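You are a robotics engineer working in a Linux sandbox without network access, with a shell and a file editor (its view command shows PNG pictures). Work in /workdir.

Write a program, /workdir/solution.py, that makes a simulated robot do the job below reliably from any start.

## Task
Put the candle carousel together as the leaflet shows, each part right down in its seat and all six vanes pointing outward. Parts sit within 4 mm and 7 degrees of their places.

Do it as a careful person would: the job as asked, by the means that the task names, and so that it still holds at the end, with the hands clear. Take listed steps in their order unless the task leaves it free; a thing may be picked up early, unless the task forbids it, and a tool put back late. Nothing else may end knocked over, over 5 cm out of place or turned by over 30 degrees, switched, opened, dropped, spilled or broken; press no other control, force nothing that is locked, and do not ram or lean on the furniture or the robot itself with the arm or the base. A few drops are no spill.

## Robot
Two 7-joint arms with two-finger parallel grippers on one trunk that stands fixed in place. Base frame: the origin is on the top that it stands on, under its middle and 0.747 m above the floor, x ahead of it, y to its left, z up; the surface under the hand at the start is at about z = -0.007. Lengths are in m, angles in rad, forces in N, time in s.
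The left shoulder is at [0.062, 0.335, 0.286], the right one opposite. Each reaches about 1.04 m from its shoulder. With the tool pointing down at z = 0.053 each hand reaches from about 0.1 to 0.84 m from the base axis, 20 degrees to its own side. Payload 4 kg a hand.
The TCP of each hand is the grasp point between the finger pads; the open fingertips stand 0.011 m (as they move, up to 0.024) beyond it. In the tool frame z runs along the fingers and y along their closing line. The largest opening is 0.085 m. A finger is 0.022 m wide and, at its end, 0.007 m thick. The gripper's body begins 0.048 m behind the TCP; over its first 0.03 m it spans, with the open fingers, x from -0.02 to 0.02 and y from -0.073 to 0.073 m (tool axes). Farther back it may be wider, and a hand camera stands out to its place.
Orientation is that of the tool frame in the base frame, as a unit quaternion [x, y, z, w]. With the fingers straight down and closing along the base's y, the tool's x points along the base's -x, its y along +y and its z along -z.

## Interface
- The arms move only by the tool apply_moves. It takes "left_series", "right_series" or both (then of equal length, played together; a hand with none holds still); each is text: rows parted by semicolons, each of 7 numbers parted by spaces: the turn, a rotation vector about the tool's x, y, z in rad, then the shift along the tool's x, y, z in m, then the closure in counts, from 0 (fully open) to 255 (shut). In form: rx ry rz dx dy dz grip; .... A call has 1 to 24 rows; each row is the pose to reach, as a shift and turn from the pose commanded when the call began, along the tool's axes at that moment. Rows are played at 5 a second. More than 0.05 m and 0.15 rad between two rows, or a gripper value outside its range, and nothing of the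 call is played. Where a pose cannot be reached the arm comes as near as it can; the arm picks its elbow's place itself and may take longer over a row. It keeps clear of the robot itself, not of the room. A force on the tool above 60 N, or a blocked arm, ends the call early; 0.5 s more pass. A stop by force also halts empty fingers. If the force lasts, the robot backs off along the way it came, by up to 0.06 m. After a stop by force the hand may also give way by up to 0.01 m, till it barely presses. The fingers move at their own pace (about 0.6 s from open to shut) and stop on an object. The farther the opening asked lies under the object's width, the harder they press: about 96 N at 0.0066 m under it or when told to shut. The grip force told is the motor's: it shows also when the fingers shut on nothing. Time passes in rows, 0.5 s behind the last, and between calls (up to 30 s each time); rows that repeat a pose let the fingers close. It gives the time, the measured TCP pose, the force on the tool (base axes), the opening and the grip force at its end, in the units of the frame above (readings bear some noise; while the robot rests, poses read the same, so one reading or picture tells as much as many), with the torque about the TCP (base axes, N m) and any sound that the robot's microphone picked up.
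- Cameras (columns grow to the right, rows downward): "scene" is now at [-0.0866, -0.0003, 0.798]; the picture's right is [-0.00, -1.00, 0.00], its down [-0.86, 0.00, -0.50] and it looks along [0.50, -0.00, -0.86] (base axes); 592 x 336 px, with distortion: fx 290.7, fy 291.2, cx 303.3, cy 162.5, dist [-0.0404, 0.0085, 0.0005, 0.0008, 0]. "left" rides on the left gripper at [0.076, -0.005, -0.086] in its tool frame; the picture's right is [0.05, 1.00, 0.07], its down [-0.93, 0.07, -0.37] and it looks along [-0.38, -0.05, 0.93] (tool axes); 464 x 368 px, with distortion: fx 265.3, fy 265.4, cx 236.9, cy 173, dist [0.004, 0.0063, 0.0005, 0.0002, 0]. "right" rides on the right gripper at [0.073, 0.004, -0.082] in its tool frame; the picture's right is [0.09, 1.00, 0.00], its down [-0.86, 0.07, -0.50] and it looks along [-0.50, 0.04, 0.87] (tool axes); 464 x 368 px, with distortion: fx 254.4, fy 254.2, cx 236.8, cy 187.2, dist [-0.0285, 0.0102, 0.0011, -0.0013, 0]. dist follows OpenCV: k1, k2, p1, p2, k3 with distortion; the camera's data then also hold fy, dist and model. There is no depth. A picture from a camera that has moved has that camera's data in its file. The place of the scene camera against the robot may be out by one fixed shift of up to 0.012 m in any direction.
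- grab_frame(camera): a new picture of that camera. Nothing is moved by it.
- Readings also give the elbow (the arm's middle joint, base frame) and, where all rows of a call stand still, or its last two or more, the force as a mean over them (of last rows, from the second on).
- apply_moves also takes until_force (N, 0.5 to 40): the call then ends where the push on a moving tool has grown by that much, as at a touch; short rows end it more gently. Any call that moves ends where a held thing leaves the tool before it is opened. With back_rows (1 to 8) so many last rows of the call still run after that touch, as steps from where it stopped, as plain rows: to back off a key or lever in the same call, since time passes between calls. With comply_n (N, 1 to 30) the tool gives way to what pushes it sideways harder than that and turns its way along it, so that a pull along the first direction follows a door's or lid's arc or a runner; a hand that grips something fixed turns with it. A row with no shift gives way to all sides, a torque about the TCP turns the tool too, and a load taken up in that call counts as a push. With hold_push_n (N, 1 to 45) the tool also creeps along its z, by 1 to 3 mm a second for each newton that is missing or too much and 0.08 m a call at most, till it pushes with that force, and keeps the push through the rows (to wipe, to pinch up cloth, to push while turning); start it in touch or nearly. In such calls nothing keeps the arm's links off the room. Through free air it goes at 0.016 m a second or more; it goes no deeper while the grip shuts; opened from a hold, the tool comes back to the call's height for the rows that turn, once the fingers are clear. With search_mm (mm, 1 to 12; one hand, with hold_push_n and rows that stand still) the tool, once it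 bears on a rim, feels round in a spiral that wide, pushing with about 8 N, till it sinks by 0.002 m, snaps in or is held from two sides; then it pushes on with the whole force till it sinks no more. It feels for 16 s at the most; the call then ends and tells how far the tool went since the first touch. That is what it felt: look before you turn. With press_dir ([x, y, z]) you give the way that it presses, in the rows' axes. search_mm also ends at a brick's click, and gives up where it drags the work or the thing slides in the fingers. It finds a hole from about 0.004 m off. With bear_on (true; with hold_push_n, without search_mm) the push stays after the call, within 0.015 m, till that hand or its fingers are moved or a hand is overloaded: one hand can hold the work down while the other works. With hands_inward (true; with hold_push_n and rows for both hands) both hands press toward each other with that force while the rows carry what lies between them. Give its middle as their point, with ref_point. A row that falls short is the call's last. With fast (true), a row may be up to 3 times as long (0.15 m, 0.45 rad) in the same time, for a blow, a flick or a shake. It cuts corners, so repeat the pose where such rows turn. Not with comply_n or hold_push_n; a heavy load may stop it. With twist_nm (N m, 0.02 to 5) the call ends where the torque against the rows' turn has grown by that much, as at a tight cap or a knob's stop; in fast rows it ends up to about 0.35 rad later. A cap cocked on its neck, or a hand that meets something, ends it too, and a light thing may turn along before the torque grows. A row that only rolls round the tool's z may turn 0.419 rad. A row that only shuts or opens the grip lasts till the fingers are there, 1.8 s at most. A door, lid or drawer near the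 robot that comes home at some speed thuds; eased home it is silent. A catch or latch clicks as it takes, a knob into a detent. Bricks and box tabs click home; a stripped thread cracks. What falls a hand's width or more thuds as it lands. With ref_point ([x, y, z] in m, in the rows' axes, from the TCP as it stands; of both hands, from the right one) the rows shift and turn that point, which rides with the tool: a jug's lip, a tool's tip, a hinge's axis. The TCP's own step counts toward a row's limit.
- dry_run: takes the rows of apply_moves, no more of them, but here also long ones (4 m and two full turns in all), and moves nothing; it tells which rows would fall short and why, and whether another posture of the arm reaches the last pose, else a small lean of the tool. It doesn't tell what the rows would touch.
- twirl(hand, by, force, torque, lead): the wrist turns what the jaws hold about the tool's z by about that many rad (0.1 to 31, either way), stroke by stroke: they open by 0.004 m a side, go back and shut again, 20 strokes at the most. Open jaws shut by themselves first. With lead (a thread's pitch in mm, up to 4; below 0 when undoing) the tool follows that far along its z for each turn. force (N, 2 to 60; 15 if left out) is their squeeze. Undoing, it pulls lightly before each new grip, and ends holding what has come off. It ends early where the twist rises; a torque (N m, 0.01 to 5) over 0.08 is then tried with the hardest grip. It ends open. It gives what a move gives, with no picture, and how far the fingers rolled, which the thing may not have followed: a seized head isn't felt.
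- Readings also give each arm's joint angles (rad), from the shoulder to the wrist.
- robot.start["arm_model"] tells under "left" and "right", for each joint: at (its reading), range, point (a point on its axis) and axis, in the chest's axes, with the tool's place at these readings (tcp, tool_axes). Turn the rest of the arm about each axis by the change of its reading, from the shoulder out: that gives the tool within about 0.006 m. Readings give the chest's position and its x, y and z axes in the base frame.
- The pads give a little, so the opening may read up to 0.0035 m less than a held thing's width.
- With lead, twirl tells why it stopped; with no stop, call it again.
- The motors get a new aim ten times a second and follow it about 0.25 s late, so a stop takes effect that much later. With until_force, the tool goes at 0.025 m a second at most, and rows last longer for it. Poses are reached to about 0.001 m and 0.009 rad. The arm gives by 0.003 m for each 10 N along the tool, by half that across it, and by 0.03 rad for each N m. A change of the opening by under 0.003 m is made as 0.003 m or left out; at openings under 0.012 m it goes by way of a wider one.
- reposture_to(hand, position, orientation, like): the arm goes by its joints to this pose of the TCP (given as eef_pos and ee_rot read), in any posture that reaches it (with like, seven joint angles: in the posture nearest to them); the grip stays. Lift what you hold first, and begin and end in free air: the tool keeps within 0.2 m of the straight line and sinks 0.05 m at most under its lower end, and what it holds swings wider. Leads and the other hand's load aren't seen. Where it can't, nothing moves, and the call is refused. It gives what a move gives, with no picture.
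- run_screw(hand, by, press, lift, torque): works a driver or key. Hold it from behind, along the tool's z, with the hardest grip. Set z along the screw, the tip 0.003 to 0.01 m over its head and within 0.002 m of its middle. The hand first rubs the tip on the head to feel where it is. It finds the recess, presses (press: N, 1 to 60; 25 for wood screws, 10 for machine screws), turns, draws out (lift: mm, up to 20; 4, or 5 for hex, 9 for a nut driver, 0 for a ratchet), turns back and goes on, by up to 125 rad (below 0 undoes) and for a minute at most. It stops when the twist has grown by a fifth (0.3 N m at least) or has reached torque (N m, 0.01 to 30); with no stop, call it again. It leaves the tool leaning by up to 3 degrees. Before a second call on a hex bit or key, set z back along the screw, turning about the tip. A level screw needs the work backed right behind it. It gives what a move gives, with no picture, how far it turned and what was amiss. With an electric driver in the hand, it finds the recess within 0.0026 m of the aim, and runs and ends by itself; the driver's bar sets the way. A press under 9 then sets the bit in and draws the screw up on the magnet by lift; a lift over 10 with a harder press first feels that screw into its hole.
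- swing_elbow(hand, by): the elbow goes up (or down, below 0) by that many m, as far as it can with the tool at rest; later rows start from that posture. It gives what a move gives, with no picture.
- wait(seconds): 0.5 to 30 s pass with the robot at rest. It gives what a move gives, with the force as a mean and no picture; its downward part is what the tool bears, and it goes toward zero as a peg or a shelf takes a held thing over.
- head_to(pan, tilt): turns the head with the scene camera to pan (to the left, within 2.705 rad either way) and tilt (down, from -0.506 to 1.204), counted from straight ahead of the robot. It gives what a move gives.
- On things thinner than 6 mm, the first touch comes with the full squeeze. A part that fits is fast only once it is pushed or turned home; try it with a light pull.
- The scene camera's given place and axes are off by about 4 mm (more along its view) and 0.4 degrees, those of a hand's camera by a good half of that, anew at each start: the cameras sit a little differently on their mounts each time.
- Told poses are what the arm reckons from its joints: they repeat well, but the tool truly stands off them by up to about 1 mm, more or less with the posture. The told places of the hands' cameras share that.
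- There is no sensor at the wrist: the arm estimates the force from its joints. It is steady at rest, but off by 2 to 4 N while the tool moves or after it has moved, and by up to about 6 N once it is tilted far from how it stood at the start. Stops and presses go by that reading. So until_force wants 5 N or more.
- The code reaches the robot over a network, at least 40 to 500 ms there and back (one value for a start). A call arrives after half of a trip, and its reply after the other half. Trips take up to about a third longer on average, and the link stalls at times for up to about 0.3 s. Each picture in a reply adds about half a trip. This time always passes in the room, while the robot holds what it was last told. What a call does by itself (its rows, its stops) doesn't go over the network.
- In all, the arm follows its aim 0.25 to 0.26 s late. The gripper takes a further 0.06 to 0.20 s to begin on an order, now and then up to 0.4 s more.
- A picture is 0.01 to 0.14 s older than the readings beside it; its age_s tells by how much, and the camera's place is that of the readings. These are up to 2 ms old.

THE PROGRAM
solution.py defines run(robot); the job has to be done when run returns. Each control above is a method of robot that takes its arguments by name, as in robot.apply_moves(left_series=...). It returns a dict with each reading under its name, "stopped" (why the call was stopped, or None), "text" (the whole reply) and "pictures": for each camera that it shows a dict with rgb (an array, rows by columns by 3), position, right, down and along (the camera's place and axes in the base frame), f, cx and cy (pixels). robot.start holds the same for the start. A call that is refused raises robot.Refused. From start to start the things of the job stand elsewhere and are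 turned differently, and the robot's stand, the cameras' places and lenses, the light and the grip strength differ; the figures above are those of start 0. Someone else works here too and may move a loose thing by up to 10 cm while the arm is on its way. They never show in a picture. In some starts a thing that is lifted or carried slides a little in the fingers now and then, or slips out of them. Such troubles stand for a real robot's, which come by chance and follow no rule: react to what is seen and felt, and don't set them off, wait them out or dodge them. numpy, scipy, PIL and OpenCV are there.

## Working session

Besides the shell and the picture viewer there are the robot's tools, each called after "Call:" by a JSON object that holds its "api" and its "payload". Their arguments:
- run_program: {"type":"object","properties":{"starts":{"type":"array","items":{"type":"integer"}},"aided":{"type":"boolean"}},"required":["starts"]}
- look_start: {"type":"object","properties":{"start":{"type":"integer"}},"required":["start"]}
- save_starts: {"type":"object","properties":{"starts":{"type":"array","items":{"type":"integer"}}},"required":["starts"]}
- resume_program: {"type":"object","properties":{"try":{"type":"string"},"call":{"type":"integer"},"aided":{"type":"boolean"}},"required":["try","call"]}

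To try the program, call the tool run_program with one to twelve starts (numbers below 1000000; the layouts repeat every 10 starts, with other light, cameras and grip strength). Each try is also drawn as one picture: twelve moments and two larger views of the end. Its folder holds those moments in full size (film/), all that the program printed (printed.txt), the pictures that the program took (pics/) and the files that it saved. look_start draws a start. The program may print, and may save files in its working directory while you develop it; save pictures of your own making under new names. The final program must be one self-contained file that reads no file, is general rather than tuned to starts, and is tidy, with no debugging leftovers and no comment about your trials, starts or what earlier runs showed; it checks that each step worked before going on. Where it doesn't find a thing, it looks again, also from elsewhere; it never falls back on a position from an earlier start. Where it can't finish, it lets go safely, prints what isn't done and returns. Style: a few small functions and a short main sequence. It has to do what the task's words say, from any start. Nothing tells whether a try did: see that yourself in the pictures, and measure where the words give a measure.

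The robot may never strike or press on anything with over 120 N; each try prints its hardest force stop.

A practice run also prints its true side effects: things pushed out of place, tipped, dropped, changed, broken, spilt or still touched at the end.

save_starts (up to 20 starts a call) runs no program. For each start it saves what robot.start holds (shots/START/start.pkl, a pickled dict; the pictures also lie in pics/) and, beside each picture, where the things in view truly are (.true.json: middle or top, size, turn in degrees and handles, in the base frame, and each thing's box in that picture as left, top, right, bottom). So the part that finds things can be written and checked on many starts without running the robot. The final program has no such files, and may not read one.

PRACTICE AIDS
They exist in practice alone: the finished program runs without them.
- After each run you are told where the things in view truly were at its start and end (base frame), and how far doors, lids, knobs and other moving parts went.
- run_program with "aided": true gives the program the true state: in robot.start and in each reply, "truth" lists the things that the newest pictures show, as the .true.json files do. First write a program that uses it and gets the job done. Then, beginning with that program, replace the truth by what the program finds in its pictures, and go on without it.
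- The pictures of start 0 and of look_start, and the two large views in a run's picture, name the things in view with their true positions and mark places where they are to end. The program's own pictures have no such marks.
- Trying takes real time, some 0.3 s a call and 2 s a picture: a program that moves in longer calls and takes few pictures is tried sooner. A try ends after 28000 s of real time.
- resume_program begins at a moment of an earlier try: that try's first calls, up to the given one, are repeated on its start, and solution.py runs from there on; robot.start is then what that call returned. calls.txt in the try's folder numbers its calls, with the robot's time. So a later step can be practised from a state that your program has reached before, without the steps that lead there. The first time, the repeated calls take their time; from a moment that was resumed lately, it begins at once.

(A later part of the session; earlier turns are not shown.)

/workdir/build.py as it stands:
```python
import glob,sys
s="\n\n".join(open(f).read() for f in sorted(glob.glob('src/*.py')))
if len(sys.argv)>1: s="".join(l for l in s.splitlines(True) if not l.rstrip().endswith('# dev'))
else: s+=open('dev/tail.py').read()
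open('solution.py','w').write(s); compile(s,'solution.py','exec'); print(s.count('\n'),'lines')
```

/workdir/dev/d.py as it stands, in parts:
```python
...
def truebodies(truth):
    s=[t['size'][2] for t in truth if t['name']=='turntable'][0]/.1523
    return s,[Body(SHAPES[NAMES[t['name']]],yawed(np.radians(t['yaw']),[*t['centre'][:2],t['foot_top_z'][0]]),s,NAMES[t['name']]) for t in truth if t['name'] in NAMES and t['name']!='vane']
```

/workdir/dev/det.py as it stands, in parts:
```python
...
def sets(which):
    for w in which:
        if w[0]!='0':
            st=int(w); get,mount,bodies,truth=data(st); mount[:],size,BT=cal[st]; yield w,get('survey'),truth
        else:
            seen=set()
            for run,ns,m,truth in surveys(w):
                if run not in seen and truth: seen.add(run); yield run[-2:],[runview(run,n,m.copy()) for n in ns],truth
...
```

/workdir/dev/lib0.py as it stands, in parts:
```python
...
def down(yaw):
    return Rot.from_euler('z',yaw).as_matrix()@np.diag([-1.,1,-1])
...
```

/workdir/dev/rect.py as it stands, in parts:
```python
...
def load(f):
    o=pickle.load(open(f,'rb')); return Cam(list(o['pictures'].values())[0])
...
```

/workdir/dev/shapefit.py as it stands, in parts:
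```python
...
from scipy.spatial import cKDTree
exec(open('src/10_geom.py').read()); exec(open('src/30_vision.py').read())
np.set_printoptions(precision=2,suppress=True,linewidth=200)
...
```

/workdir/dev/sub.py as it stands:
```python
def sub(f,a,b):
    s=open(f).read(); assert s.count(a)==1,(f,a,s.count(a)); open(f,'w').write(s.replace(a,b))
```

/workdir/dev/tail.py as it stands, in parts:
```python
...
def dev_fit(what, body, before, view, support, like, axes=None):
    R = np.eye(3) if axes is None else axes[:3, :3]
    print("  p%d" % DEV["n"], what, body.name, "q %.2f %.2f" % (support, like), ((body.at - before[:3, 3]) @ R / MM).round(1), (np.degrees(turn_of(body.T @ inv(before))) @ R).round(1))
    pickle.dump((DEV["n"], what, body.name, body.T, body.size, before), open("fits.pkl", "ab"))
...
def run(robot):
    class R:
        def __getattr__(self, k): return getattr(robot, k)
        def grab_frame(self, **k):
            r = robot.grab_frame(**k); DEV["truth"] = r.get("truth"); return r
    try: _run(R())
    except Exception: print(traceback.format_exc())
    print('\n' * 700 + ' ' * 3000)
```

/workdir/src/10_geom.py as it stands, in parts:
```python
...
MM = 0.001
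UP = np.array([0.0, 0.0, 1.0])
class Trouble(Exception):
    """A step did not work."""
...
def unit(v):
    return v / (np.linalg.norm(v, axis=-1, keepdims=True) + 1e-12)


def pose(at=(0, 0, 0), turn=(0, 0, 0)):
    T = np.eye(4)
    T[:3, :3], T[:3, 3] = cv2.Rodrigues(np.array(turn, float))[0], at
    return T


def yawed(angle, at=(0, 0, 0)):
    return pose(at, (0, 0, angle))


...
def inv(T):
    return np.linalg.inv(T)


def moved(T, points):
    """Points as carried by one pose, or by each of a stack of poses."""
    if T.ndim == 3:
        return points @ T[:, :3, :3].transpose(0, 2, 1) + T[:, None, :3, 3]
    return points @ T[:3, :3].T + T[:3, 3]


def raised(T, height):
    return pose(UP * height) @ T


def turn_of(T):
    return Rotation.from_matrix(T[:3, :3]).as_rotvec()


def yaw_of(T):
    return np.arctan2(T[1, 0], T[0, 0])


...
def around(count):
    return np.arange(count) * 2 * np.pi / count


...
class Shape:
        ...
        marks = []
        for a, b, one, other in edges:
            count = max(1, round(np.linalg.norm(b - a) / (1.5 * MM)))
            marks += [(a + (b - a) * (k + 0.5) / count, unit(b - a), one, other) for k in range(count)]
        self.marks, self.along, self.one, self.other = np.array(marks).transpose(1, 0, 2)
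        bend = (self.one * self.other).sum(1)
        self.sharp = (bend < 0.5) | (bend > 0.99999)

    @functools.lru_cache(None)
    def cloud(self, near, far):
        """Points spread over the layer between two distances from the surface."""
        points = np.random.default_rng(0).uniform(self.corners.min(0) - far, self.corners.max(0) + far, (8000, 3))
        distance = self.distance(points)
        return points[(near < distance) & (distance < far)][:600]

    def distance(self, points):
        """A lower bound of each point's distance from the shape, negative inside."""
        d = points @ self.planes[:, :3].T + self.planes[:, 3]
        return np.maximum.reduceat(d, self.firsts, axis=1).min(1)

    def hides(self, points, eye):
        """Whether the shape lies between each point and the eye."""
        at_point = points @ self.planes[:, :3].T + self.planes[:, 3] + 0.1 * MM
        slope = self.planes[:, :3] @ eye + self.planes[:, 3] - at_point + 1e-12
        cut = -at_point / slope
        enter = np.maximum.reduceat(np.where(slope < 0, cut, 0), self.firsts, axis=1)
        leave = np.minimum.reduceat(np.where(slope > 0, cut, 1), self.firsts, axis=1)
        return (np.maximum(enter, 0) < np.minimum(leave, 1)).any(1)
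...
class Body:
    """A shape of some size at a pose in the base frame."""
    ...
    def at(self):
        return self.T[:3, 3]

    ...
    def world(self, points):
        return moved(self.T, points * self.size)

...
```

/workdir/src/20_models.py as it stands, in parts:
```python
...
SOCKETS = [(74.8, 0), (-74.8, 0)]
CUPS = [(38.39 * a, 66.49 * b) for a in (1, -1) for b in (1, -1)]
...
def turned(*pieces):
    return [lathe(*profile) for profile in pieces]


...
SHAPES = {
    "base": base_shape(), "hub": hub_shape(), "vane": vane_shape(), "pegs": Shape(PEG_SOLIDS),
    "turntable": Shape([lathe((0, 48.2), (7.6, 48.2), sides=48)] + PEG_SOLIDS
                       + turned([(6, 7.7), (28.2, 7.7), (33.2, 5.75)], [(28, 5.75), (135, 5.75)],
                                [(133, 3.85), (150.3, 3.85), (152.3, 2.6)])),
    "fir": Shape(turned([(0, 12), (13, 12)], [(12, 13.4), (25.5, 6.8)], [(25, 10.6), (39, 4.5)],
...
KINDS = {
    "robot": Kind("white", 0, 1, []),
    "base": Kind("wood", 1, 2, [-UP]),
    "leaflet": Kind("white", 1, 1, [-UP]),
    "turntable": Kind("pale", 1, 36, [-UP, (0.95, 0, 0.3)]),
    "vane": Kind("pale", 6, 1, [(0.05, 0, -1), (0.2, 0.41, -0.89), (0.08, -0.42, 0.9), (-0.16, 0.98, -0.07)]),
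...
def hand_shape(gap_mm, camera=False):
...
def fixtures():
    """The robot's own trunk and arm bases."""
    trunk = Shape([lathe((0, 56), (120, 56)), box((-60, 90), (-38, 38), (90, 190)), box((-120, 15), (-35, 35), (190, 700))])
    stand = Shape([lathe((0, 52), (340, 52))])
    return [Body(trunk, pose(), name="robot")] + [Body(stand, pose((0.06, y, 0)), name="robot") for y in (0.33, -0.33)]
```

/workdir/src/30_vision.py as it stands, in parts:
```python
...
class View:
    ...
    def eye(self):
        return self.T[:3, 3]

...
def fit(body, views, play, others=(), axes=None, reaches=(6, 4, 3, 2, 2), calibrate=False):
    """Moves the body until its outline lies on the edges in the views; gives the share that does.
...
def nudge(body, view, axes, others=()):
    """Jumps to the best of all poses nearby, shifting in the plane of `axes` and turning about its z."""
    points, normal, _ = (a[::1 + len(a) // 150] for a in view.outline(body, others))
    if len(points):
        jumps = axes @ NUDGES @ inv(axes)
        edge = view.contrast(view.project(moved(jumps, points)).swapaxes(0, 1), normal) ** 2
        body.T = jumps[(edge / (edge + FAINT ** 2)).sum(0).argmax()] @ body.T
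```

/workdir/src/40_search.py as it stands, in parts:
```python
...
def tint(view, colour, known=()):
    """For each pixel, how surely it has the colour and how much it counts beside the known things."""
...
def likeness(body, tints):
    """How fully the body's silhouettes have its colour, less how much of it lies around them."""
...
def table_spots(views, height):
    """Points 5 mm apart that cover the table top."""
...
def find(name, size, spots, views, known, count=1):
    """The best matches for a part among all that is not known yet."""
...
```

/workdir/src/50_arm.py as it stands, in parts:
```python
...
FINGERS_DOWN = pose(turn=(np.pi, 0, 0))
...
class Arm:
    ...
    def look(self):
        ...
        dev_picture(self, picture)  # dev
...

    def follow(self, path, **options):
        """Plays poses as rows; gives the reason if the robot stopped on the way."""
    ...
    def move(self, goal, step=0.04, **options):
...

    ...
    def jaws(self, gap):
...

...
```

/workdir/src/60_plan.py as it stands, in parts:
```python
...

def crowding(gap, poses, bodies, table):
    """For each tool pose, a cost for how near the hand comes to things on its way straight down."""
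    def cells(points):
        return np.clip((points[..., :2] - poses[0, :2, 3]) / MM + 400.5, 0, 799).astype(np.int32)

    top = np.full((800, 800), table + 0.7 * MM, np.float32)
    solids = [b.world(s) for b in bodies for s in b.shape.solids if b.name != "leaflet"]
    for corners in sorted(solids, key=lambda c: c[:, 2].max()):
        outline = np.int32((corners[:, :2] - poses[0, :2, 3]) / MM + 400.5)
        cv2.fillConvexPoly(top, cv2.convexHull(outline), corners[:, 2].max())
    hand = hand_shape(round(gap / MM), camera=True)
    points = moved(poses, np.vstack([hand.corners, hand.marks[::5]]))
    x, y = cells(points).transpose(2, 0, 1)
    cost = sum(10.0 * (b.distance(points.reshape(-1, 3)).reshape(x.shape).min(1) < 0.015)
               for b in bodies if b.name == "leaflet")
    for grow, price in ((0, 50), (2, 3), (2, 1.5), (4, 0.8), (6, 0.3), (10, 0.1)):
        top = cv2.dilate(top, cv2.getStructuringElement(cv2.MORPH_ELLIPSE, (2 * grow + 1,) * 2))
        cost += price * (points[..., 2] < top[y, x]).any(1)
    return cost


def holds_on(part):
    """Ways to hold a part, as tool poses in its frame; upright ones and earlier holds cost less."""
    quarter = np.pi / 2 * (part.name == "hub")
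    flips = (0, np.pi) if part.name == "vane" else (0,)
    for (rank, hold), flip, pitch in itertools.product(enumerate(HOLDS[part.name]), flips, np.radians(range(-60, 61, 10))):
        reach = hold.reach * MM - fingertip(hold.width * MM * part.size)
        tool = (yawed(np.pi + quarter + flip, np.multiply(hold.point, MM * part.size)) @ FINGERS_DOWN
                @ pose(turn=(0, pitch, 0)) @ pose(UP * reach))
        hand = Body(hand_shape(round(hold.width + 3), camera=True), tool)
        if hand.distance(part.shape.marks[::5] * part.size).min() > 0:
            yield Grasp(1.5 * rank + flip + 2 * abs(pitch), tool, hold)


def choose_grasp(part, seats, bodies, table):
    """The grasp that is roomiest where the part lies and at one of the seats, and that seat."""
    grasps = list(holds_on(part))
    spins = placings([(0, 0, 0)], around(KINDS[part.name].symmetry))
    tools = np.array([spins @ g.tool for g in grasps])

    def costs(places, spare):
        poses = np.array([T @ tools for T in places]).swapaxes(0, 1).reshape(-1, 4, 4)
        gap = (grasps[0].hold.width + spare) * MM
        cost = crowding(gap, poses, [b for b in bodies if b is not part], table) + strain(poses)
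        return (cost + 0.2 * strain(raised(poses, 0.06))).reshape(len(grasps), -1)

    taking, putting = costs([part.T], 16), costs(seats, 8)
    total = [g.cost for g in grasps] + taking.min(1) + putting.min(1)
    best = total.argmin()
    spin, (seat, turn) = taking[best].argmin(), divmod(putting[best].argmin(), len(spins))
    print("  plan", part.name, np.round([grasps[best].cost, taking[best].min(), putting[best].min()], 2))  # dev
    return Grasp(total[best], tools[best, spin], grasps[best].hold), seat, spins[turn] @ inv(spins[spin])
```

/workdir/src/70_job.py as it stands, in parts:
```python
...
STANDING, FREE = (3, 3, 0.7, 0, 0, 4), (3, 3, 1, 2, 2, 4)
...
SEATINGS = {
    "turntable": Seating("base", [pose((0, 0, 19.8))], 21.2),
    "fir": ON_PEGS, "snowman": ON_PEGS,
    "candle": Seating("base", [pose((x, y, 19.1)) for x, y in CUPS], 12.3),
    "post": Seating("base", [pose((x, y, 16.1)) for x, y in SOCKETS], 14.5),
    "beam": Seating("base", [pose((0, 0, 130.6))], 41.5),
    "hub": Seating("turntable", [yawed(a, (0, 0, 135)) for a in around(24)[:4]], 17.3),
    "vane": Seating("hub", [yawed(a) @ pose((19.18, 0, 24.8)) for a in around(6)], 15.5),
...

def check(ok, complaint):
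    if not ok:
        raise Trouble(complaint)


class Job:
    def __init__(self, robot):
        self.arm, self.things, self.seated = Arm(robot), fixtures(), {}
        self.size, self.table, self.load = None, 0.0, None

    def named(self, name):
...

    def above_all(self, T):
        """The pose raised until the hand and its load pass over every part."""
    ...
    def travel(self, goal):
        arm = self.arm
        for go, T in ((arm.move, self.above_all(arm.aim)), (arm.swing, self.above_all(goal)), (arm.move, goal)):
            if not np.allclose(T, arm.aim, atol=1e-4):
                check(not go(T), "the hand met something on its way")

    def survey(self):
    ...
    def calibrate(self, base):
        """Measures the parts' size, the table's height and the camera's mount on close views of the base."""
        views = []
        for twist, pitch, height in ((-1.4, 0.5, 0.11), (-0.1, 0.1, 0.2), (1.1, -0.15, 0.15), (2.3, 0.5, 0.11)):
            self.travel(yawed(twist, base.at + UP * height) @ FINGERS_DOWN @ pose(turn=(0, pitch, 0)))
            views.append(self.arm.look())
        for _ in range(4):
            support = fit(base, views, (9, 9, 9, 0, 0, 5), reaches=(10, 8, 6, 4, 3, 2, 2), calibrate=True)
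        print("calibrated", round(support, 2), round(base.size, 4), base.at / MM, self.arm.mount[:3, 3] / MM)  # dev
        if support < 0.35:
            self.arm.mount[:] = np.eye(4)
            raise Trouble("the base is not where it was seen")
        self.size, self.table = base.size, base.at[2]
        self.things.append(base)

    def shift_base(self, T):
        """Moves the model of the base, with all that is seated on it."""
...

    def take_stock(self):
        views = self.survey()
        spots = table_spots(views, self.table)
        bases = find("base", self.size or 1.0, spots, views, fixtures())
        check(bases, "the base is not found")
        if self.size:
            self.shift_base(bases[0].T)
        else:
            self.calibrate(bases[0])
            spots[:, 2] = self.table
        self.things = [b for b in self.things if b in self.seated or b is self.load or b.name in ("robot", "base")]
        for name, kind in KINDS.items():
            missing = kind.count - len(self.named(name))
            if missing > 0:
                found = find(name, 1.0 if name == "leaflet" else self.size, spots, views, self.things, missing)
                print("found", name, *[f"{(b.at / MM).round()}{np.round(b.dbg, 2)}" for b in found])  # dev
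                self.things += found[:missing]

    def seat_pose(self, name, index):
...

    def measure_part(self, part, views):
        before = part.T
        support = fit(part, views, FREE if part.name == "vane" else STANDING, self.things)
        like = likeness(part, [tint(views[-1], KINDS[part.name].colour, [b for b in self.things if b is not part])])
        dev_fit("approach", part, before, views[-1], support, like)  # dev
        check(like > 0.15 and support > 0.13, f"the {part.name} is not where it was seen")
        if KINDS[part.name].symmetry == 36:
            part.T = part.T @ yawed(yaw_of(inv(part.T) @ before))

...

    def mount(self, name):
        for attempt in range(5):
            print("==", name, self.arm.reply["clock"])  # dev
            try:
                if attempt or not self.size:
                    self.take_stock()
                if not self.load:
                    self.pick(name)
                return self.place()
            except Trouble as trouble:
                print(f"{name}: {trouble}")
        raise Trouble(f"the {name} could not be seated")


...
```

```bash
cd /workdir && python - <<'E'
exec(open('dev/sub.py').read())
sub('src/10_geom.py','''    def distance(self, points):
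        """A lower bound''','''    @functools.lru_cache(None)
    def skin(self, spacing):
        """Points all over the surface."""
        points = []
        for a, b, c in (solid[face] for solid in self.solids for face in ConvexHull(solid).simplices):
            n = 1 + int(np.linalg.norm([b - a, c - b, a - c], axis=1).max() / spacing)
            points += [a + (i * (b - a) + j * (c - a)) / n for i in range(n + 1) for j in range(n + 1 - i)]
        apart = np.unique(np.round(np.array(points) / spacing), axis=0, return_index=True)[1]
        return np.vstack([self.corners, np.array(points)[apart]])

    def distance(self, points):
        """A lower bound''')
s=open('src/60_plan.py').read()
i=s.index('def crowding'); j=s.index('def holds_on')
s=s[:i]+'''def crowding(gap, poses, bodies, table):
    """For each tool pose, a cost for how near the hand comes to things on its way straight down."""
    def cells(points):
        return np.int32((points[..., :2] - poses[0, :2, 3]) / MM + 400.5)

    hand, cost = hand_shape(round(gap / MM), camera=True), np.zeros(len(poses))
    tall = [b for b in bodies if b.name in ("robot", "leaflet")]
    for body in tall:
        room = np.array([body.distance(points).min() for points in moved(poses, hand.skin(0.04))])
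        cost += 8 * np.maximum(1 - room / 0.05, 0) ** 2 + 50 * (room < 0)
    tops = [np.full((800, 800), table + 2.2 * MM, np.float32)]
    solids = [b.world(s) for b in bodies for s in b.shape.solids if b not in tall]
    for corners in sorted(solids, key=lambda c: c[:, 2].max()):
        cv2.fillConvexPoly(tops[0], cv2.convexHull(cells(corners)), corners[:, 2].max())
    for grow in (2, 2, 4, 6, 10):
        tops.append(cv2.dilate(tops[-1], cv2.getStructuringElement(cv2.MORPH_ELLIPSE, (2 * grow + 1,) * 2)))
    tops = np.dstack(tops)
    for k, T in enumerate(poses):
        points = moved(T, hand.skin(6 * MM))
        (x, y), z = cells(points).clip(0, 799).T, points[:, 2]
        headroom = np.minimum(0.2 * (z - z.min()) - 1.5 * MM, 8 * MM)
        cost[k] += ((z - headroom)[:, None] < tops[y, x]).any(0) @ [50, 3, 1.5, 0.8, 0.3, 0.1]
    return cost


'''+s[j:]
s=s.replace('''        if hand.distance(part.shape.marks[::5] * part.size).min() > 0:
''','''        if min(hand.distance(part.shape.marks[::5] * part.size)) > 0 and min(hand.world(hand.shape.corners)[:, 2]) > MM:
''')
s=s.replace('def choose_grasp(part, seats, bodies, table):','def choose_grasp(part, seats, bodies, table, failed):')
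s=s.replace('''        return (cost + 0.2''','''        for T in failed:
            cost += 5 * np.exp(-(((poses - T) * [1, 1, 1, 20]) ** 2).sum((1, 2)))
        return (cost + 0.2''')
open('src/60_plan.py','w').write(s)

s=open('src/70_job.py').read()
s=s.replace('''[pose((0, 0, 19.8))], 21.2)''','[pose((0, 0, 20.2))], 20.8)').replace('19.1)) for x, y in CUPS], 12.3','19.2)) for x, y in CUPS], 12.2').replace('16.1)) for x, y in SOCKETS], 14.5','17.5)) for x, y in SOCKETS], 13.5').replace('130.6))], 41.5','130))], 42.5').replace('(0, 0, 135)) for a in around(24)[:4]], 17.3','(0, 0, 132.6)) for a in around(24)[:4]], 19.7')
s=s.replace('''

def check(''','''# Offsets (mm) at which a part that has landed on a rim is tried again; the first is along the camera's view.
PROBES = [(0, 0), (1.2, 0), (-1.2, 0), (0.4, 1), (0.4, -1), (2.4, 0), (-2.4, 0), (-0.8, 1.2), (-0.8, -1.2), (1.6, 1.4), (1.6, -1.4)]


def check(''')
s=s.replace('None, 0.0, None','None, -0.007, None').replace('''        self.size, self.table, self.load =''','''        self.failed = []
        self.size, self.table, self.load =''')
s=s.replace('''        for _ in range(4):
            support = fit(base, views, (9, 9, 9, 0, 0, 5), reaches=(10, 8, 6, 4, 3, 2, 2), calibrate=True)
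        print("calibrated", round(support, 2), round(base.size, 4), base.at / MM, self.arm.mount[:3, 3] / MM)  # dev
        if support < 0.35:
            self.arm.mount[:] = np.eye(4)
            raise Trouble("the base is not where it was seen")
        self.size, self.table = base.size, base.at[2]
''','''        trials = []
        for turn in around(6)[:3]:
            trial = Body(base.shape, base.T @ yawed(turn), name="base")
            for _ in range(4):
                support = fit(trial, views, (9, 9, 9, 0, 0, 5), reaches=(10, 8, 6, 4, 3, 2, 2), calibrate=True)
            trials.append((support, trial, self.arm.mount.copy()))
            self.arm.mount[:] = np.eye(4)
        support, base, mount = max(trials, key=lambda t: t[0])
        print("calibrated", np.round([t[0] for t in trials], 2), round(base.size, 3), base.at / MM)  # dev
        check(support > 0.35, "the base is not where it was seen")
        self.size, self.table, self.arm.mount[:] = base.size, base.at[2], mount
''')
i=s.index('    def take_stock'); j=s.index('        self.things = [b for b in self.things if b in self.seated or')
s=s[:i]+'''    def take_stock(self):
        views = self.survey()
        spots = table_spots(views, self.table)
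        if not self.size or self.measure_base(views) < 0.25:
            bases = find("base", self.size or 1.0, spots, views, fixtures())
            check(bases, "the base is not found")
            if self.size:
                self.shift_base(bases[0].T)
            else:
                self.calibrate(bases[0])
                spots[:, 2] = self.table
'''+s[j:]
i=s.index('    def measure_part'); j=s.index('    def mount(')
s=s[:i]+'''    def look_down_at(self, goal):
        """A view from travelling height, with the fingers pointing at the goal."""
        lift = self.above_all(goal)[2, 3] - goal[2, 3]
        self.travel(self.above_all(goal @ pose(UP * lift / min(goal[2, 2], -0.7))))
        return self.arm.look()

    def measure_part(self, part, views):
        before = part.T
        support = fit(part, views, FREE if part.name == "vane" else STANDING, self.things)
        like = likeness(part, [tint(views[-1], KINDS[part.name].colour, [b for b in self.things if b is not part])])
        dev_fit("approach", part, before, views[-1], support, like)  # dev
        check(like > 0.15 and support > 0.13, f"the {part.name} is not where it was seen")
        if KINDS[part.name].symmetry == 36:
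            part.T = part.T @ yawed(yaw_of(inv(part.T) @ before))

    def measure_base(self, views):
        base, fits = self.named("base")[0], []
        others = [b for b in self.things if b is not base]
        for jump in (False, True):
            trial = Body(base.shape, base.T, self.size, "base")
            if jump:
                nudge(trial, min(views, key=lambda v: np.linalg.norm(v.eye - base.at)), pose(base.at), others)
            fits.append((fit(trial, views, STANDING, others, reaches=(4, 3, 3, 2, 2, 2)), trial))
        support, trial = max(fits, key=lambda f: f[0])
        dev_fit("carrier", trial, base.T, views[-1], support, fits[0][0])  # dev
        if support > 0.25:
            self.shift_base(trial.T)
        return support

    def measure_spin(self, carrier, view):
        """Finds how the turntable or the hub is turned."""
        shape, count = (SHAPES["pegs"], 60) if carrier.name == "turntable" else (carrier.shape, 20)
        others = [b for b in self.things if b is not carrier]
        trials = [Body(shape, carrier.T @ yawed(np.radians(3 * (k - count / 2))), self.size) for k in range(count)]
        carrier.T = max(trials, key=lambda b: fit(b, [view], (0, 0, 0, 0, 0, 2), others + [Body(carrier.shape, b.T, b.size)],
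                                                  reaches=(2, 2))).T

    def measure_carrier(self, name, view):
        if name == "base":
            support = self.measure_base([view])
        else:
            carrier = self.named(name)[0]
            before = carrier.T
            support = fit(carrier, [view], (2, 2, 0.5, 1, 1, 3), self.things)
            dev_fit("carrier", carrier, before, view, support, 0)  # dev
        check(support > 0.25, f"the {name} is not where it was seen")

    def pick(self, name):
        arm, seating = self.arm, SEATINGS[name]
        loose = [b for b in self.named(name) if b not in self.seated]
        check(loose, f"no loose {name} is found")
        part = loose[0]
        if name == "hub":
            self.measure_spin(part, self.look_down_at(pose(part.at) @ FINGERS_DOWN))
        taken = [index for b, index in self.seated.items() if SEATINGS[b.name] is seating]
        free = [index for index in range(len(seating.seats)) if index not in taken]
        grasp, seat, self.spin = choose_grasp(part, [self.seat_pose(name, i) for i in free], self.things, self.table, self.failed)
        check(grasp.cost < 40, f"there is no room to take the {name}")
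        self.seat, width = free[seat], grasp.hold.width * MM * self.size
        goal = part.T @ grasp.tool
        back = unit(UP - goal[:3, 1] * goal[2, 1])
        rise = part.world(part.shape.corners)[:, 2].max() + 0.045 - goal[2, 3]
        views = [self.look_down_at(goal)]
        self.measure_part(part, views)
        arm.closure = int(255 * (1 - (width + 0.016) / 0.0852))
        self.travel(pose(back * rise) @ part.T @ grasp.tool)
        self.measure_part(part, views + [arm.look()])
        goal = part.T @ grasp.tool
        self.failed.append(goal)
        check(not arm.move(goal, until_force=6), f"the fingers met something beside the {name}")
        check(np.linalg.norm((arm.T - goal)[:3, 3]) < 2.5 * MM, f"the hand does not reach the {name}")
        arm.jaws(0)
        print("  gap", arm.gap, round(width, 4))  # dev
        if abs(arm.gap - width) > 3 * MM:
            arm.jaws(max(arm.gap, width) + 0.012)
            raise Trouble(f"the fingers did not get the {name}")
        self.failed.pop()
        self.load, self.origin, self.held_gap = part, part.T, arm.gap
        view = arm.look()
        part.T = before = pose((arm.T - goal)[:3, 3] @ np.outer(goal[:3, 1], goal[:3, 1])) @ part.T
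        support = fit(part, [view], (0.7, 0.3, 0.4, 0.3, 0.3, 0.7), axes=arm.T @ pose(UP * 0.01), reaches=(4, 3, 2, 2))
        dev_fit("in hand", part, before, view, support, 0, arm.T)  # dev
        self.in_hand = inv(arm.T) @ part.T
        arm.move(raised(arm.aim, 0.025), step=0.008)
        self.measure_load(arm.look())  # dev

    def measure_load(self, view):
        if self.arm.gap < self.held_gap - 4 * MM:
            self.load = None
            raise Trouble("the part slipped out of the fingers")
        self.load.T = view.hand.T @ self.in_hand
        dev_fit("in hand", self.load, self.load.T, view, fit(self.load, [view], (0,) * 6, reaches=(2,)), 0)  # dev

    def sink(self, goal, height):
        """Lowers the load to the goal, feeling around wherever it lands on a rim; tells if it got there."""
        arm, turn = self.arm, 0
        while turn < len(PROBES):
            aim = pose(moved(yawed(yaw_of(goal)), np.r_[PROBES[turn], 0] * MM)) @ goal
            if turn:
                arm.follow([raised(arm.aim, 3 * MM), raised(aim, height + 3 * MM)])
            arm.move(raised(aim, -7 * MM), until_force=7)
            short = arm.T[2, 3] - goal[2, 3]
            print("  PUSH", self.load.name, turn, ((arm.T - goal)[:3, 3] / MM).round(1))  # dev
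            if short < 3 * MM:
                return short > -4.5 * MM
            if short < height - 2 * MM:
                arm.look()  # dev
                goal, height, turn = aim, short, 0
            turn += 1
        return False

    def let_go(self):
        arm = self.arm
        self.load.T, self.load = arm.T @ self.in_hand, None
        arm.jaws(arm.gap + 0.008)
        arm.move(raised(arm.aim, 0.02), step=0.01)
        arm.move(self.above_all(arm.aim))
        arm.jaws(0.085)

    def put_back(self):
        goal = self.origin @ inv(self.in_hand)
        self.travel(raised(goal, 0.035))
        self.sink(goal, 0.035)
        self.let_go()

    def place(self):
        arm, part = self.arm, self.load
        seating = SEATINGS[part.name]
        stroke = seating.stroke * MM * self.size

        def goal():
            return self.seat_pose(part.name, self.seat) @ self.spin @ inv(self.in_hand)

        view = self.look_down_at(goal())
        self.measure_load(view)
        self.measure_carrier("base", view)
        self.travel(raised(goal(), stroke + 0.03))
        for attempt in range(2):
            for _ in range(2):
                view = arm.look()
                self.measure_load(view)
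                self.measure_carrier(seating.carrier, view)
                arm.move(raised(goal(), stroke + 0.006), until_force=7)
            if self.sink(goal(), stroke + 0.02):
                break
            arm.move(raised(arm.aim, stroke + 0.02), step=0.008)
        else:
            self.failed.append(goal())
            self.put_back()
            raise Trouble("it does not go down into its seat")
        arm.look()  # dev
        self.seated[part] = self.seat
        self.let_go()
        part.T = self.seat_pose(part.name, self.seat) @ self.spin
        view = arm.look()
        if part.name in ("turntable", "hub"):
            self.measure_spin(part, view)
            self.measure_carrier(part.name, view)
        trial = Body(part.shape, part.T, part.size, part.name)  # dev
        support = fit(trial, [view], FREE, [b for b in self.things if b is not part])  # dev
        dev_fit("seated", trial, part.T, view, support, likeness(trial, [tint(view, KINDS[part.name].colour, [b for b in self.things if b is not part])]))  # dev

'''+s[j:]
s=s.replace('''        for go, T in ((arm.move, self.above_all(arm.aim)), (arm.swing, self.above_all(goal)), (arm.move, goal)):
            if not np.allclose(T, arm.aim, atol=1e-4):
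                check(not go(T), "the hand met something on its way")
''','''        for go, T, near in ((arm.move, self.above_all(arm.aim), 0.01), (arm.swing, self.above_all(goal), 0.01), (arm.move, goal, 1e-4)):
            if abs((T - arm.aim) * [0.1, 0.1, 0.1, 1]).max() > near:
                check(not go(T), "the hand met something on its way")
''')
open('src/70_job.py','w').write(s)
sub('dev/tail.py','    except Exception: print(traceback.format_exc())','    except Trouble as t: print("GAVE UP", t)\n    except Exception: print(traceback.format_exc())')
E
python build.py; cat > /tmp/a.py <<'E'
__name__='x'; exec(open('dev/det.py').read())
for st,V,truth in sets(['009','22']):
    size,B=truebodies(truth); z=B[0].at[2]; print(st)
    tt=[b for b in B if b.name=='turntable'][0]
    for n in ('turntable','fir','snowman')+(('candle','post','beam','hub') if st=='33' else ()):
        p=[b for b in B if b.name==n][0]; c=[b for b in B if b.name==SEATINGS[n].carrier][0]; t=time.time()
        seats=[c.T@pose(s[:3,3]*MM*size,turn_of(s)) for s in SEATINGS[n].seats]
        if n=='snowman': seats=[seats[1-k]]
        g,k,spin=choose_grasp(p,seats,B+fixtures(),z,[]); p.T=seats[k]; print('     ',round(time.time()-t,1),end='')
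E
python /tmp/a.py | tr -d '\n' | sed -E 's/ +/ /g'
```

```text
1025 lines
33 plan turntable [1.75 0.64 0. ] 1.3 plan fir [1.05 0.12 0.41] 1.4 plan snowman [1.05 1.51 0.41] 1.2 plan candle [0. 0.02 0. ] 2.5 plan post [0. 0. 0.] 1.7 plan beam [0. 0.03 0.44] 0.1 plan hub [0. 0. 0.] 0.834 plan turntable [0.35 0. 0. ] 0.9 plan fir [1.05 0.28 0.11] 1.0 plan snowman [1.05 0.49 0.41] 0.835 plan turntable [0.7 1.21 0. ] 0.8 plan fir [1.05 3.57 0.4 ] 1.2 plan snowman [1.05 0.8 0.4 ] 0.736 plan turntable [0. 0. 0.] 0.8 plan fir [1.05 1.2 0.4 ] 0.9 plan snowman [1.05 0.4 1.2 ] 0.637 plan turntable [1.05 1.18 0. ] 0.9 plan fir [1.05 0.01 0.4 ] 1.1 plan snowman [1.05 0.3 0.4 ] 0.638 plan turntable [0. 0.04 0. ] 0.8 plan fir [1.05 2.77 0.4 ] 0.9 plan snowman [0.35 0.47 2.72] 0.722 plan turntable [0. 0. 0.] 0.9 plan fir [2.55 0. 0.41] 0.8 plan snowman [2.55 0. 0.41] 0.6
```

```bash
cd /workdir && cat build.py && wc -l src/*.py && cat src/10_geom.py src/20_models.py
```

```text
import glob,sys
s="\n\n".join(open(f).read() for f in sorted(glob.glob('src/*.py')))
if len(sys.argv)>1: s="".join(l for l in s.splitlines(True) if not l.rstrip().endswith('# dev'))
else: s+=open('dev/tail.py').read()
open('solution.py','w').write(s); compile(s,'solution.py','exec'); print(s.count('\n'),'lines')
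  182 src/10_geom.py
   94 src/20_models.py
  130 src/30_vision.py
  109 src/40_search.py
  100 src/50_arm.py
   75 src/60_plan.py
  296 src/70_job.py
  986 total
"""Assembles the candle carousel with the right hand, guided by that hand's camera.

Every part has a solid model. Parts are found by colour and shape, measured by fitting the
model's outline to the pictures, and seated by a guarded push whose depth is checked.
"""
import collections
import functools
import itertools

import cv2
import numpy as np
from scipy import ndimage
from scipy.spatial import ConvexHull
from scipy.spatial.transform import Rotation

MM = 0.001
UP = np.array([0.0, 0.0, 1.0])


class Trouble(Exception):
    """A step did not work."""


# ---------------------------------------------------------------- geometry

def unit(v):
    return v / (np.linalg.norm(v, axis=-1, keepdims=True) + 1e-12)


def pose(at=(0, 0, 0), turn=(0, 0, 0)):
    T = np.eye(4)
    T[:3, :3], T[:3, 3] = cv2.Rodrigues(np.array(turn, float))[0], at
    return T


def yawed(angle, at=(0, 0, 0)):
    return pose(at, (0, 0, angle))


def placings(places, turns):
    """A stack of poses: every turn about the vertical at every place."""
    poses = np.repeat([yawed(a) for a in turns], len(places), 0)
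    poses[:, :3, 3] = np.tile(places, (len(turns), 1))
    return poses


def inv(T):
    return np.linalg.inv(T)


def moved(T, points):
    """Points as carried by one pose, or by each of a stack of poses."""
    if T.ndim == 3:
        return points @ T[:, :3, :3].transpose(0, 2, 1) + T[:, None, :3, 3]
    return points @ T[:3, :3].T + T[:3, 3]


def raised(T, height):
    return pose(UP * height) @ T


def turn_of(T):
    return Rotation.from_matrix(T[:3, :3]).as_rotvec()


def yaw_of(T):
    return np.arctan2(T[1, 0], T[0, 0])


def aligning(a, b):
    """The shortest turn that takes direction a to direction b."""
    axis = np.cross(a, b) + [1e-9, 0, 0]
    return pose(turn=axis / np.linalg.norm(axis) * np.arctan2(np.linalg.norm(axis), np.dot(a, b)))


def around(count):
    return np.arange(count) * 2 * np.pi / count


def ring(radius, z, x=0.0, y=0.0, sides=24, phase=0.0):
    a = around(sides) + phase
    return np.c_[x + radius * np.cos(a), y + radius * np.sin(a), np.full(sides, z)]


def lathe(*profile, **where):
    """Corners of a convex body of revolution, from (z, radius) pairs."""
    return np.vstack([ring(r, z, **where) for z, r in profile])


def box(xs, ys, zs):
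    return np.array(list(itertools.product(xs, ys, zs)), float)


class Shape:
    """A union of convex solids with hole rims drawn on it; given in mm, kept in m."""

    def __init__(self, solids, rims=(), lower_rims=()):
        self.solids = [np.asarray(s) * MM for s in solids]
        self.corners = np.vstack(self.solids)
        hulls = [ConvexHull(s) for s in self.solids]
        planes = [np.unique(h.equations.round(7), axis=0) for h in hulls]
        self.planes = np.vstack(planes)
        self.firsts = np.cumsum([0] + [len(p) for p in planes[:-1]])
        edges = [(*np.delete(h.points[h.simplices[i]], k, 0), h.equations[i, :3], h.equations[j, :3])
                 for h in hulls for (i, k), j in np.ndenumerate(h.neighbors)
                 if i < j and h.equations[i, :3] @ h.equations[j, :3] < 0.9999]
        for loops, face in ((rims, UP), (lower_rims, -UP)):
            edges += [(a * MM, b * MM, face, face) for r in loops for a, b in zip(r, np.roll(r, 1, 0))]
        marks = []
        for a, b, one, other in edges:
            count = max(1, round(np.linalg.norm(b - a) / (1.5 * MM)))
            marks += [(a + (b - a) * (k + 0.5) / count, unit(b - a), one, other) for k in range(count)]
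        self.marks, self.along, self.one, self.other = np.array(marks).transpose(1, 0, 2)
        bend = (self.one * self.other).sum(1)
        self.sharp = (bend < 0.5) | (bend > 0.99999)

    @functools.lru_cache(None)
    def cloud(self, near, far):
        """Points spread over the layer between two distances from the surface."""
        points = np.random.default_rng(0).uniform(self.corners.min(0) - far, self.corners.max(0) + far, (8000, 3))
        distance = self.distance(points)
        return points[(near < distance) & (distance < far)][:600]

    @functools.lru_cache(None)
    def skin(self, spacing):
        """Points all over the surface."""
        points = []
        for a, b, c in (solid[face] for solid in self.solids for face in ConvexHull(solid).simplices):
            n = 1 + int(np.linalg.norm([b - a, c - b, a - c], axis=1).max() / spacing)
            points += [a + (i * (b - a) + j * (c - a)) / n for i in range(n + 1) for j in range(n + 1 - i)]
        apart = np.unique(np.round(np.array(points) / spacing), axis=0, return_index=True)[1]
        return np.vstack([self.corners, np.array(points)[apart]])

    def distance(self, points):
        """A lower bound of each point's distance from the shape, negative inside."""
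        d = points @ self.planes[:, :3].T + self.planes[:, 3]
        return np.maximum.reduceat(d, self.firsts, axis=1).min(1)

    def hides(self, points, eye):
        """Whether the shape lies between each point and the eye."""
        at_point = points @ self.planes[:, :3].T + self.planes[:, 3] + 0.1 * MM
        slope = self.planes[:, :3] @ eye + self.planes[:, 3] - at_point + 1e-12
        cut = -at_point / slope
        enter = np.maximum.reduceat(np.where(slope < 0, cut, 0), self.firsts, axis=1)
        leave = np.minimum.reduceat(np.where(slope > 0, cut, 1), self.firsts, axis=1)
        return (np.maximum(enter, 0) < np.minimum(leave, 1)).any(1)

    def outline(self, eye):
        """Indices of the marks that show as edges from the eye."""
        sight = eye - self.marks
        one, other = (self.one * sight).sum(1) > 0, (self.other * sight).sum(1) > 0
        picked = np.flatnonzero((one != other) | (one & self.sharp))
        return picked[~self.hides(self.marks[picked], eye)]


class Body:
    """A shape of some size at a pose in the base frame."""

    def __init__(self, shape, T, size=1.0, name=""):
        self.shape, self.T, self.size, self.name = shape, T, size, name

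    @property
    def at(self):
        return self.T[:3, 3]

    @property
    def middle(self):
        return self.world(self.shape.cloud(-1, 0).mean(0))

    def local(self, points):
        return (points - self.at) @ self.T[:3, :3] / self.size

    def world(self, points):
        return moved(self.T, points * self.size)

    def distance(self, points):
        return self.shape.distance(self.local(points)) * self.size

    def hides(self, points, eye):
        return self.shape.hides(self.local(points), self.local(eye))


# ---------------------------------------------------------------- the parts (mm)

SOCKETS = [(74.8, 0), (-74.8, 0)]
CUPS = [(38.39 * a, 66.49 * b) for a in (1, -1) for b in (1, -1)]
PEGS = [(31.55, 0), (-31.55, 0)]
SLOTS = (np.arange(6) - 2.5) * 53.74


def turned(*pieces):
    return [lathe(*profile) for profile in pieces]


def base_shape():
    solids = [lathe((0, 103.56), (16.1, 103.56), sides=6), lathe((14, 9.6), (19.8, 9.6)),
              lathe((14, 3), (40, 3), (41, 2), sides=12)]
    solids += [lathe((14, 14.57), (30.6, 14.57), x=x, y=y) for x, y in SOCKETS]
    solids += [lathe((14, r), (z, r), x=x, y=y) for x, y in CUPS for z, r in ((31.4, 9.75), (19.1, 16.4))]
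    return Shape(solids, [ring(10.42, 30.6, *s) for s in SOCKETS] + [ring(6.9, 31.4, *c) for c in CUPS])


def hub_shape():
    hole = ring(4.15 * 2 ** 0.5, 24.8, x=19.18, sides=4, phase=np.pi / 4)
    return Shape([lathe((0, 32.1), (24.8, 32.1), sides=6, phase=np.pi / 6)],
                 [ring(4.08, 24.8, sides=16)] + [moved(yawed(a), hole) for a in around(6)])


def vane_shape():
    blade = np.vstack([box([x], (-w, w), (-1.2, 1.2)) for x, w in ((27.9, 8.5), (88.2, 22.1), (99.7, 16.2))])
    return Shape([box((-4.8, 30.5), (-4.8, 4.8), (0, 11.3)), box((-3.85, 3.85), (-3.85, 3.85), (-14.7, 2)),
                  moved(pose((0, 0, 5.65), (0.436, 0, 0)), blade)])


PEG_SOLIDS = [lathe((7.5, 2.9), (15.8, 2.9), (17.2, 1.9), x=x, sides=12) for x, _ in PEGS]
SHAPES = {
    "base": base_shape(), "hub": hub_shape(), "vane": vane_shape(), "pegs": Shape(PEG_SOLIDS),
    "turntable": Shape([lathe((0, 48.2), (7.6, 48.2), sides=48)] + PEG_SOLIDS
                       + turned([(6, 7.7), (28.2, 7.7), (33.2, 5.75)], [(28, 5.75), (135, 5.75)],
                                [(133, 3.85), (150.3, 3.85), (152.3, 2.6)])),
    "fir": Shape(turned([(0, 12), (13, 12)], [(12, 13.4), (25.5, 6.8)], [(25, 10.6), (39, 4.5)],
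                        [(38.5, 8.8), (59.5, 0.3)])),
    "snowman": Shape(turned([(0, 12.3), (12.5, 12.3)], [(12, 4), (15.5, 8.6), (20.5, 11.4), (26.5, 11.4), (31.5, 8.6), (35, 4)],
                            [(34, 4), (38, 7.5), (41.5, 8.2), (47, 6.2)], [(46.5, 9), (48, 9)], [(47, 5.7), (56.7, 5.7)])),
    "candle": Shape(turned([(0, 5.8), (1, 6.4), (62, 6.4), (65, 4), (66.5, 0.5)])),
    "post": Shape(turned([(0, 7.8), (2, 9.3), (23, 9.3), (27.5, 6.6)], [(27, 6.6), (32, 8.6), (37.5, 6.3)],
                         [(37, 6.3), (65, 7.9), (80, 7.7), (99, 5.8)], [(98.5, 5.8), (105, 8.2), (114.5, 8.3)],
                         [(113, 3.35), (127, 3.35), (128.6, 2.2)])),
    "beam": Shape([box((-90.2, 90.2), (-12.5, 12.5), (0, 11.1))],
                  [ring(6.3, 11.1)] + [ring(4.12, 11.1, *s, sides=16) for s in SOCKETS]),
    "rack": Shape([box((-15.1, 32.6), (-153.6, 153.6), (0, 7.2))]
                  + [box((-8.6, 8.6), (y - 8.6, y + 8.6), (5, 22.2)) for y in SLOTS]),
    "leaflet": Shape([np.vstack([box((-12, 0), (-210, 210), [0]), box((-160, -148), (-210, 210), [255])])]),
}

# Colour, number, rotational symmetry, and the directions in the part that can point down at rest.
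Kind = collections.namedtuple("Kind", "colour count symmetry downs")
KINDS = {
    "robot": Kind("white", 0, 1, []),
    "base": Kind("wood", 1, 2, [-UP]),
    "leaflet": Kind("white", 1, 1, [-UP]),
    "turntable": Kind("pale", 1, 36, [-UP, (0.95, 0, 0.3)]),
    "vane": Kind("pale", 6, 1, [(0.05, 0, -1), (0.2, 0.41, -0.89), (0.08, -0.42, 0.9), (-0.16, 0.98, -0.07)]),
    "rack": Kind("wood", 1, 1, [-UP]),
    "beam": Kind("wood", 1, 2, [-UP, (0, 1, 0)]),
    "hub": Kind("wood", 1, 6, [-UP, (1, 0, 0)]),
    "candle": Kind("red", 4, 36, [-UP, (1, 0, 0)]),
    "post": Kind("wood", 2, 36, [-UP, (1, 0, 0.01)]),
    "fir": Kind("green", 1, 36, [-UP, (0.98, 0, 0.17)]),
    "snowman": Kind("white", 1, 36, [-UP, (1, 0, 0.06)]),
}


def fingertip(gap):
    """How far the fingertips stand beyond the TCP at this opening."""
    return (24 - 13 * (gap / 0.085) ** 2) * MM


@functools.lru_cache(None)
def hand_shape(gap_mm, camera=False):
    g, tip = gap_mm / 2, fingertip(gap_mm * MM) / MM
    joint = np.array([62 + g / 6, -64 - g / 2])
    finger = [np.vstack([box((-11.5, 11.5), (g, g + 7), (tip - 39, tip)), box((-8, 8), [g + 14], (tip - 39, tip - 5))]),
              np.vstack([box((-19.5, 19.5), (g, g + 15), (tip - 37, tip - 48)), box((-20, 20), (4, 21), [-85])]),
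              np.vstack([box((-8, 8), (g + 10, g + 32), [tip - 43]), box((-8, 8), [joint[0] + 4], joint[1] + [-7, 7])])]
    palm = np.vstack([box((-15, 15), (-24, 24), [-48]), box((-16, 16), (-43, 43), (-75, -100))])
    return Shape([s * [1, side, 1] for s in finger for side in (1, -1)]
                 + [palm, lathe((-97, 40), (-330, 50), sides=12), box((-60, -25), (-20, 20), (-82, -122))]
                 + [box((35, 75), (-12, 12), (-100, -170)), box((60, 108), (-25, 25), (-72, -115))] * camera)


def fixtures():
    """The robot's own trunk and arm bases."""
    trunk = Shape([lathe((0, 56), (120, 56)), box((-60, 90), (-38, 38), (90, 190)), box((-120, 15), (-35, 35), (190, 700))])
    stand = Shape([lathe((0, 52), (340, 52))])
    return [Body(trunk, pose(), name="robot")] + [Body(stand, pose((0.06, y, 0)), name="robot") for y in (0.33, -0.33)]
```

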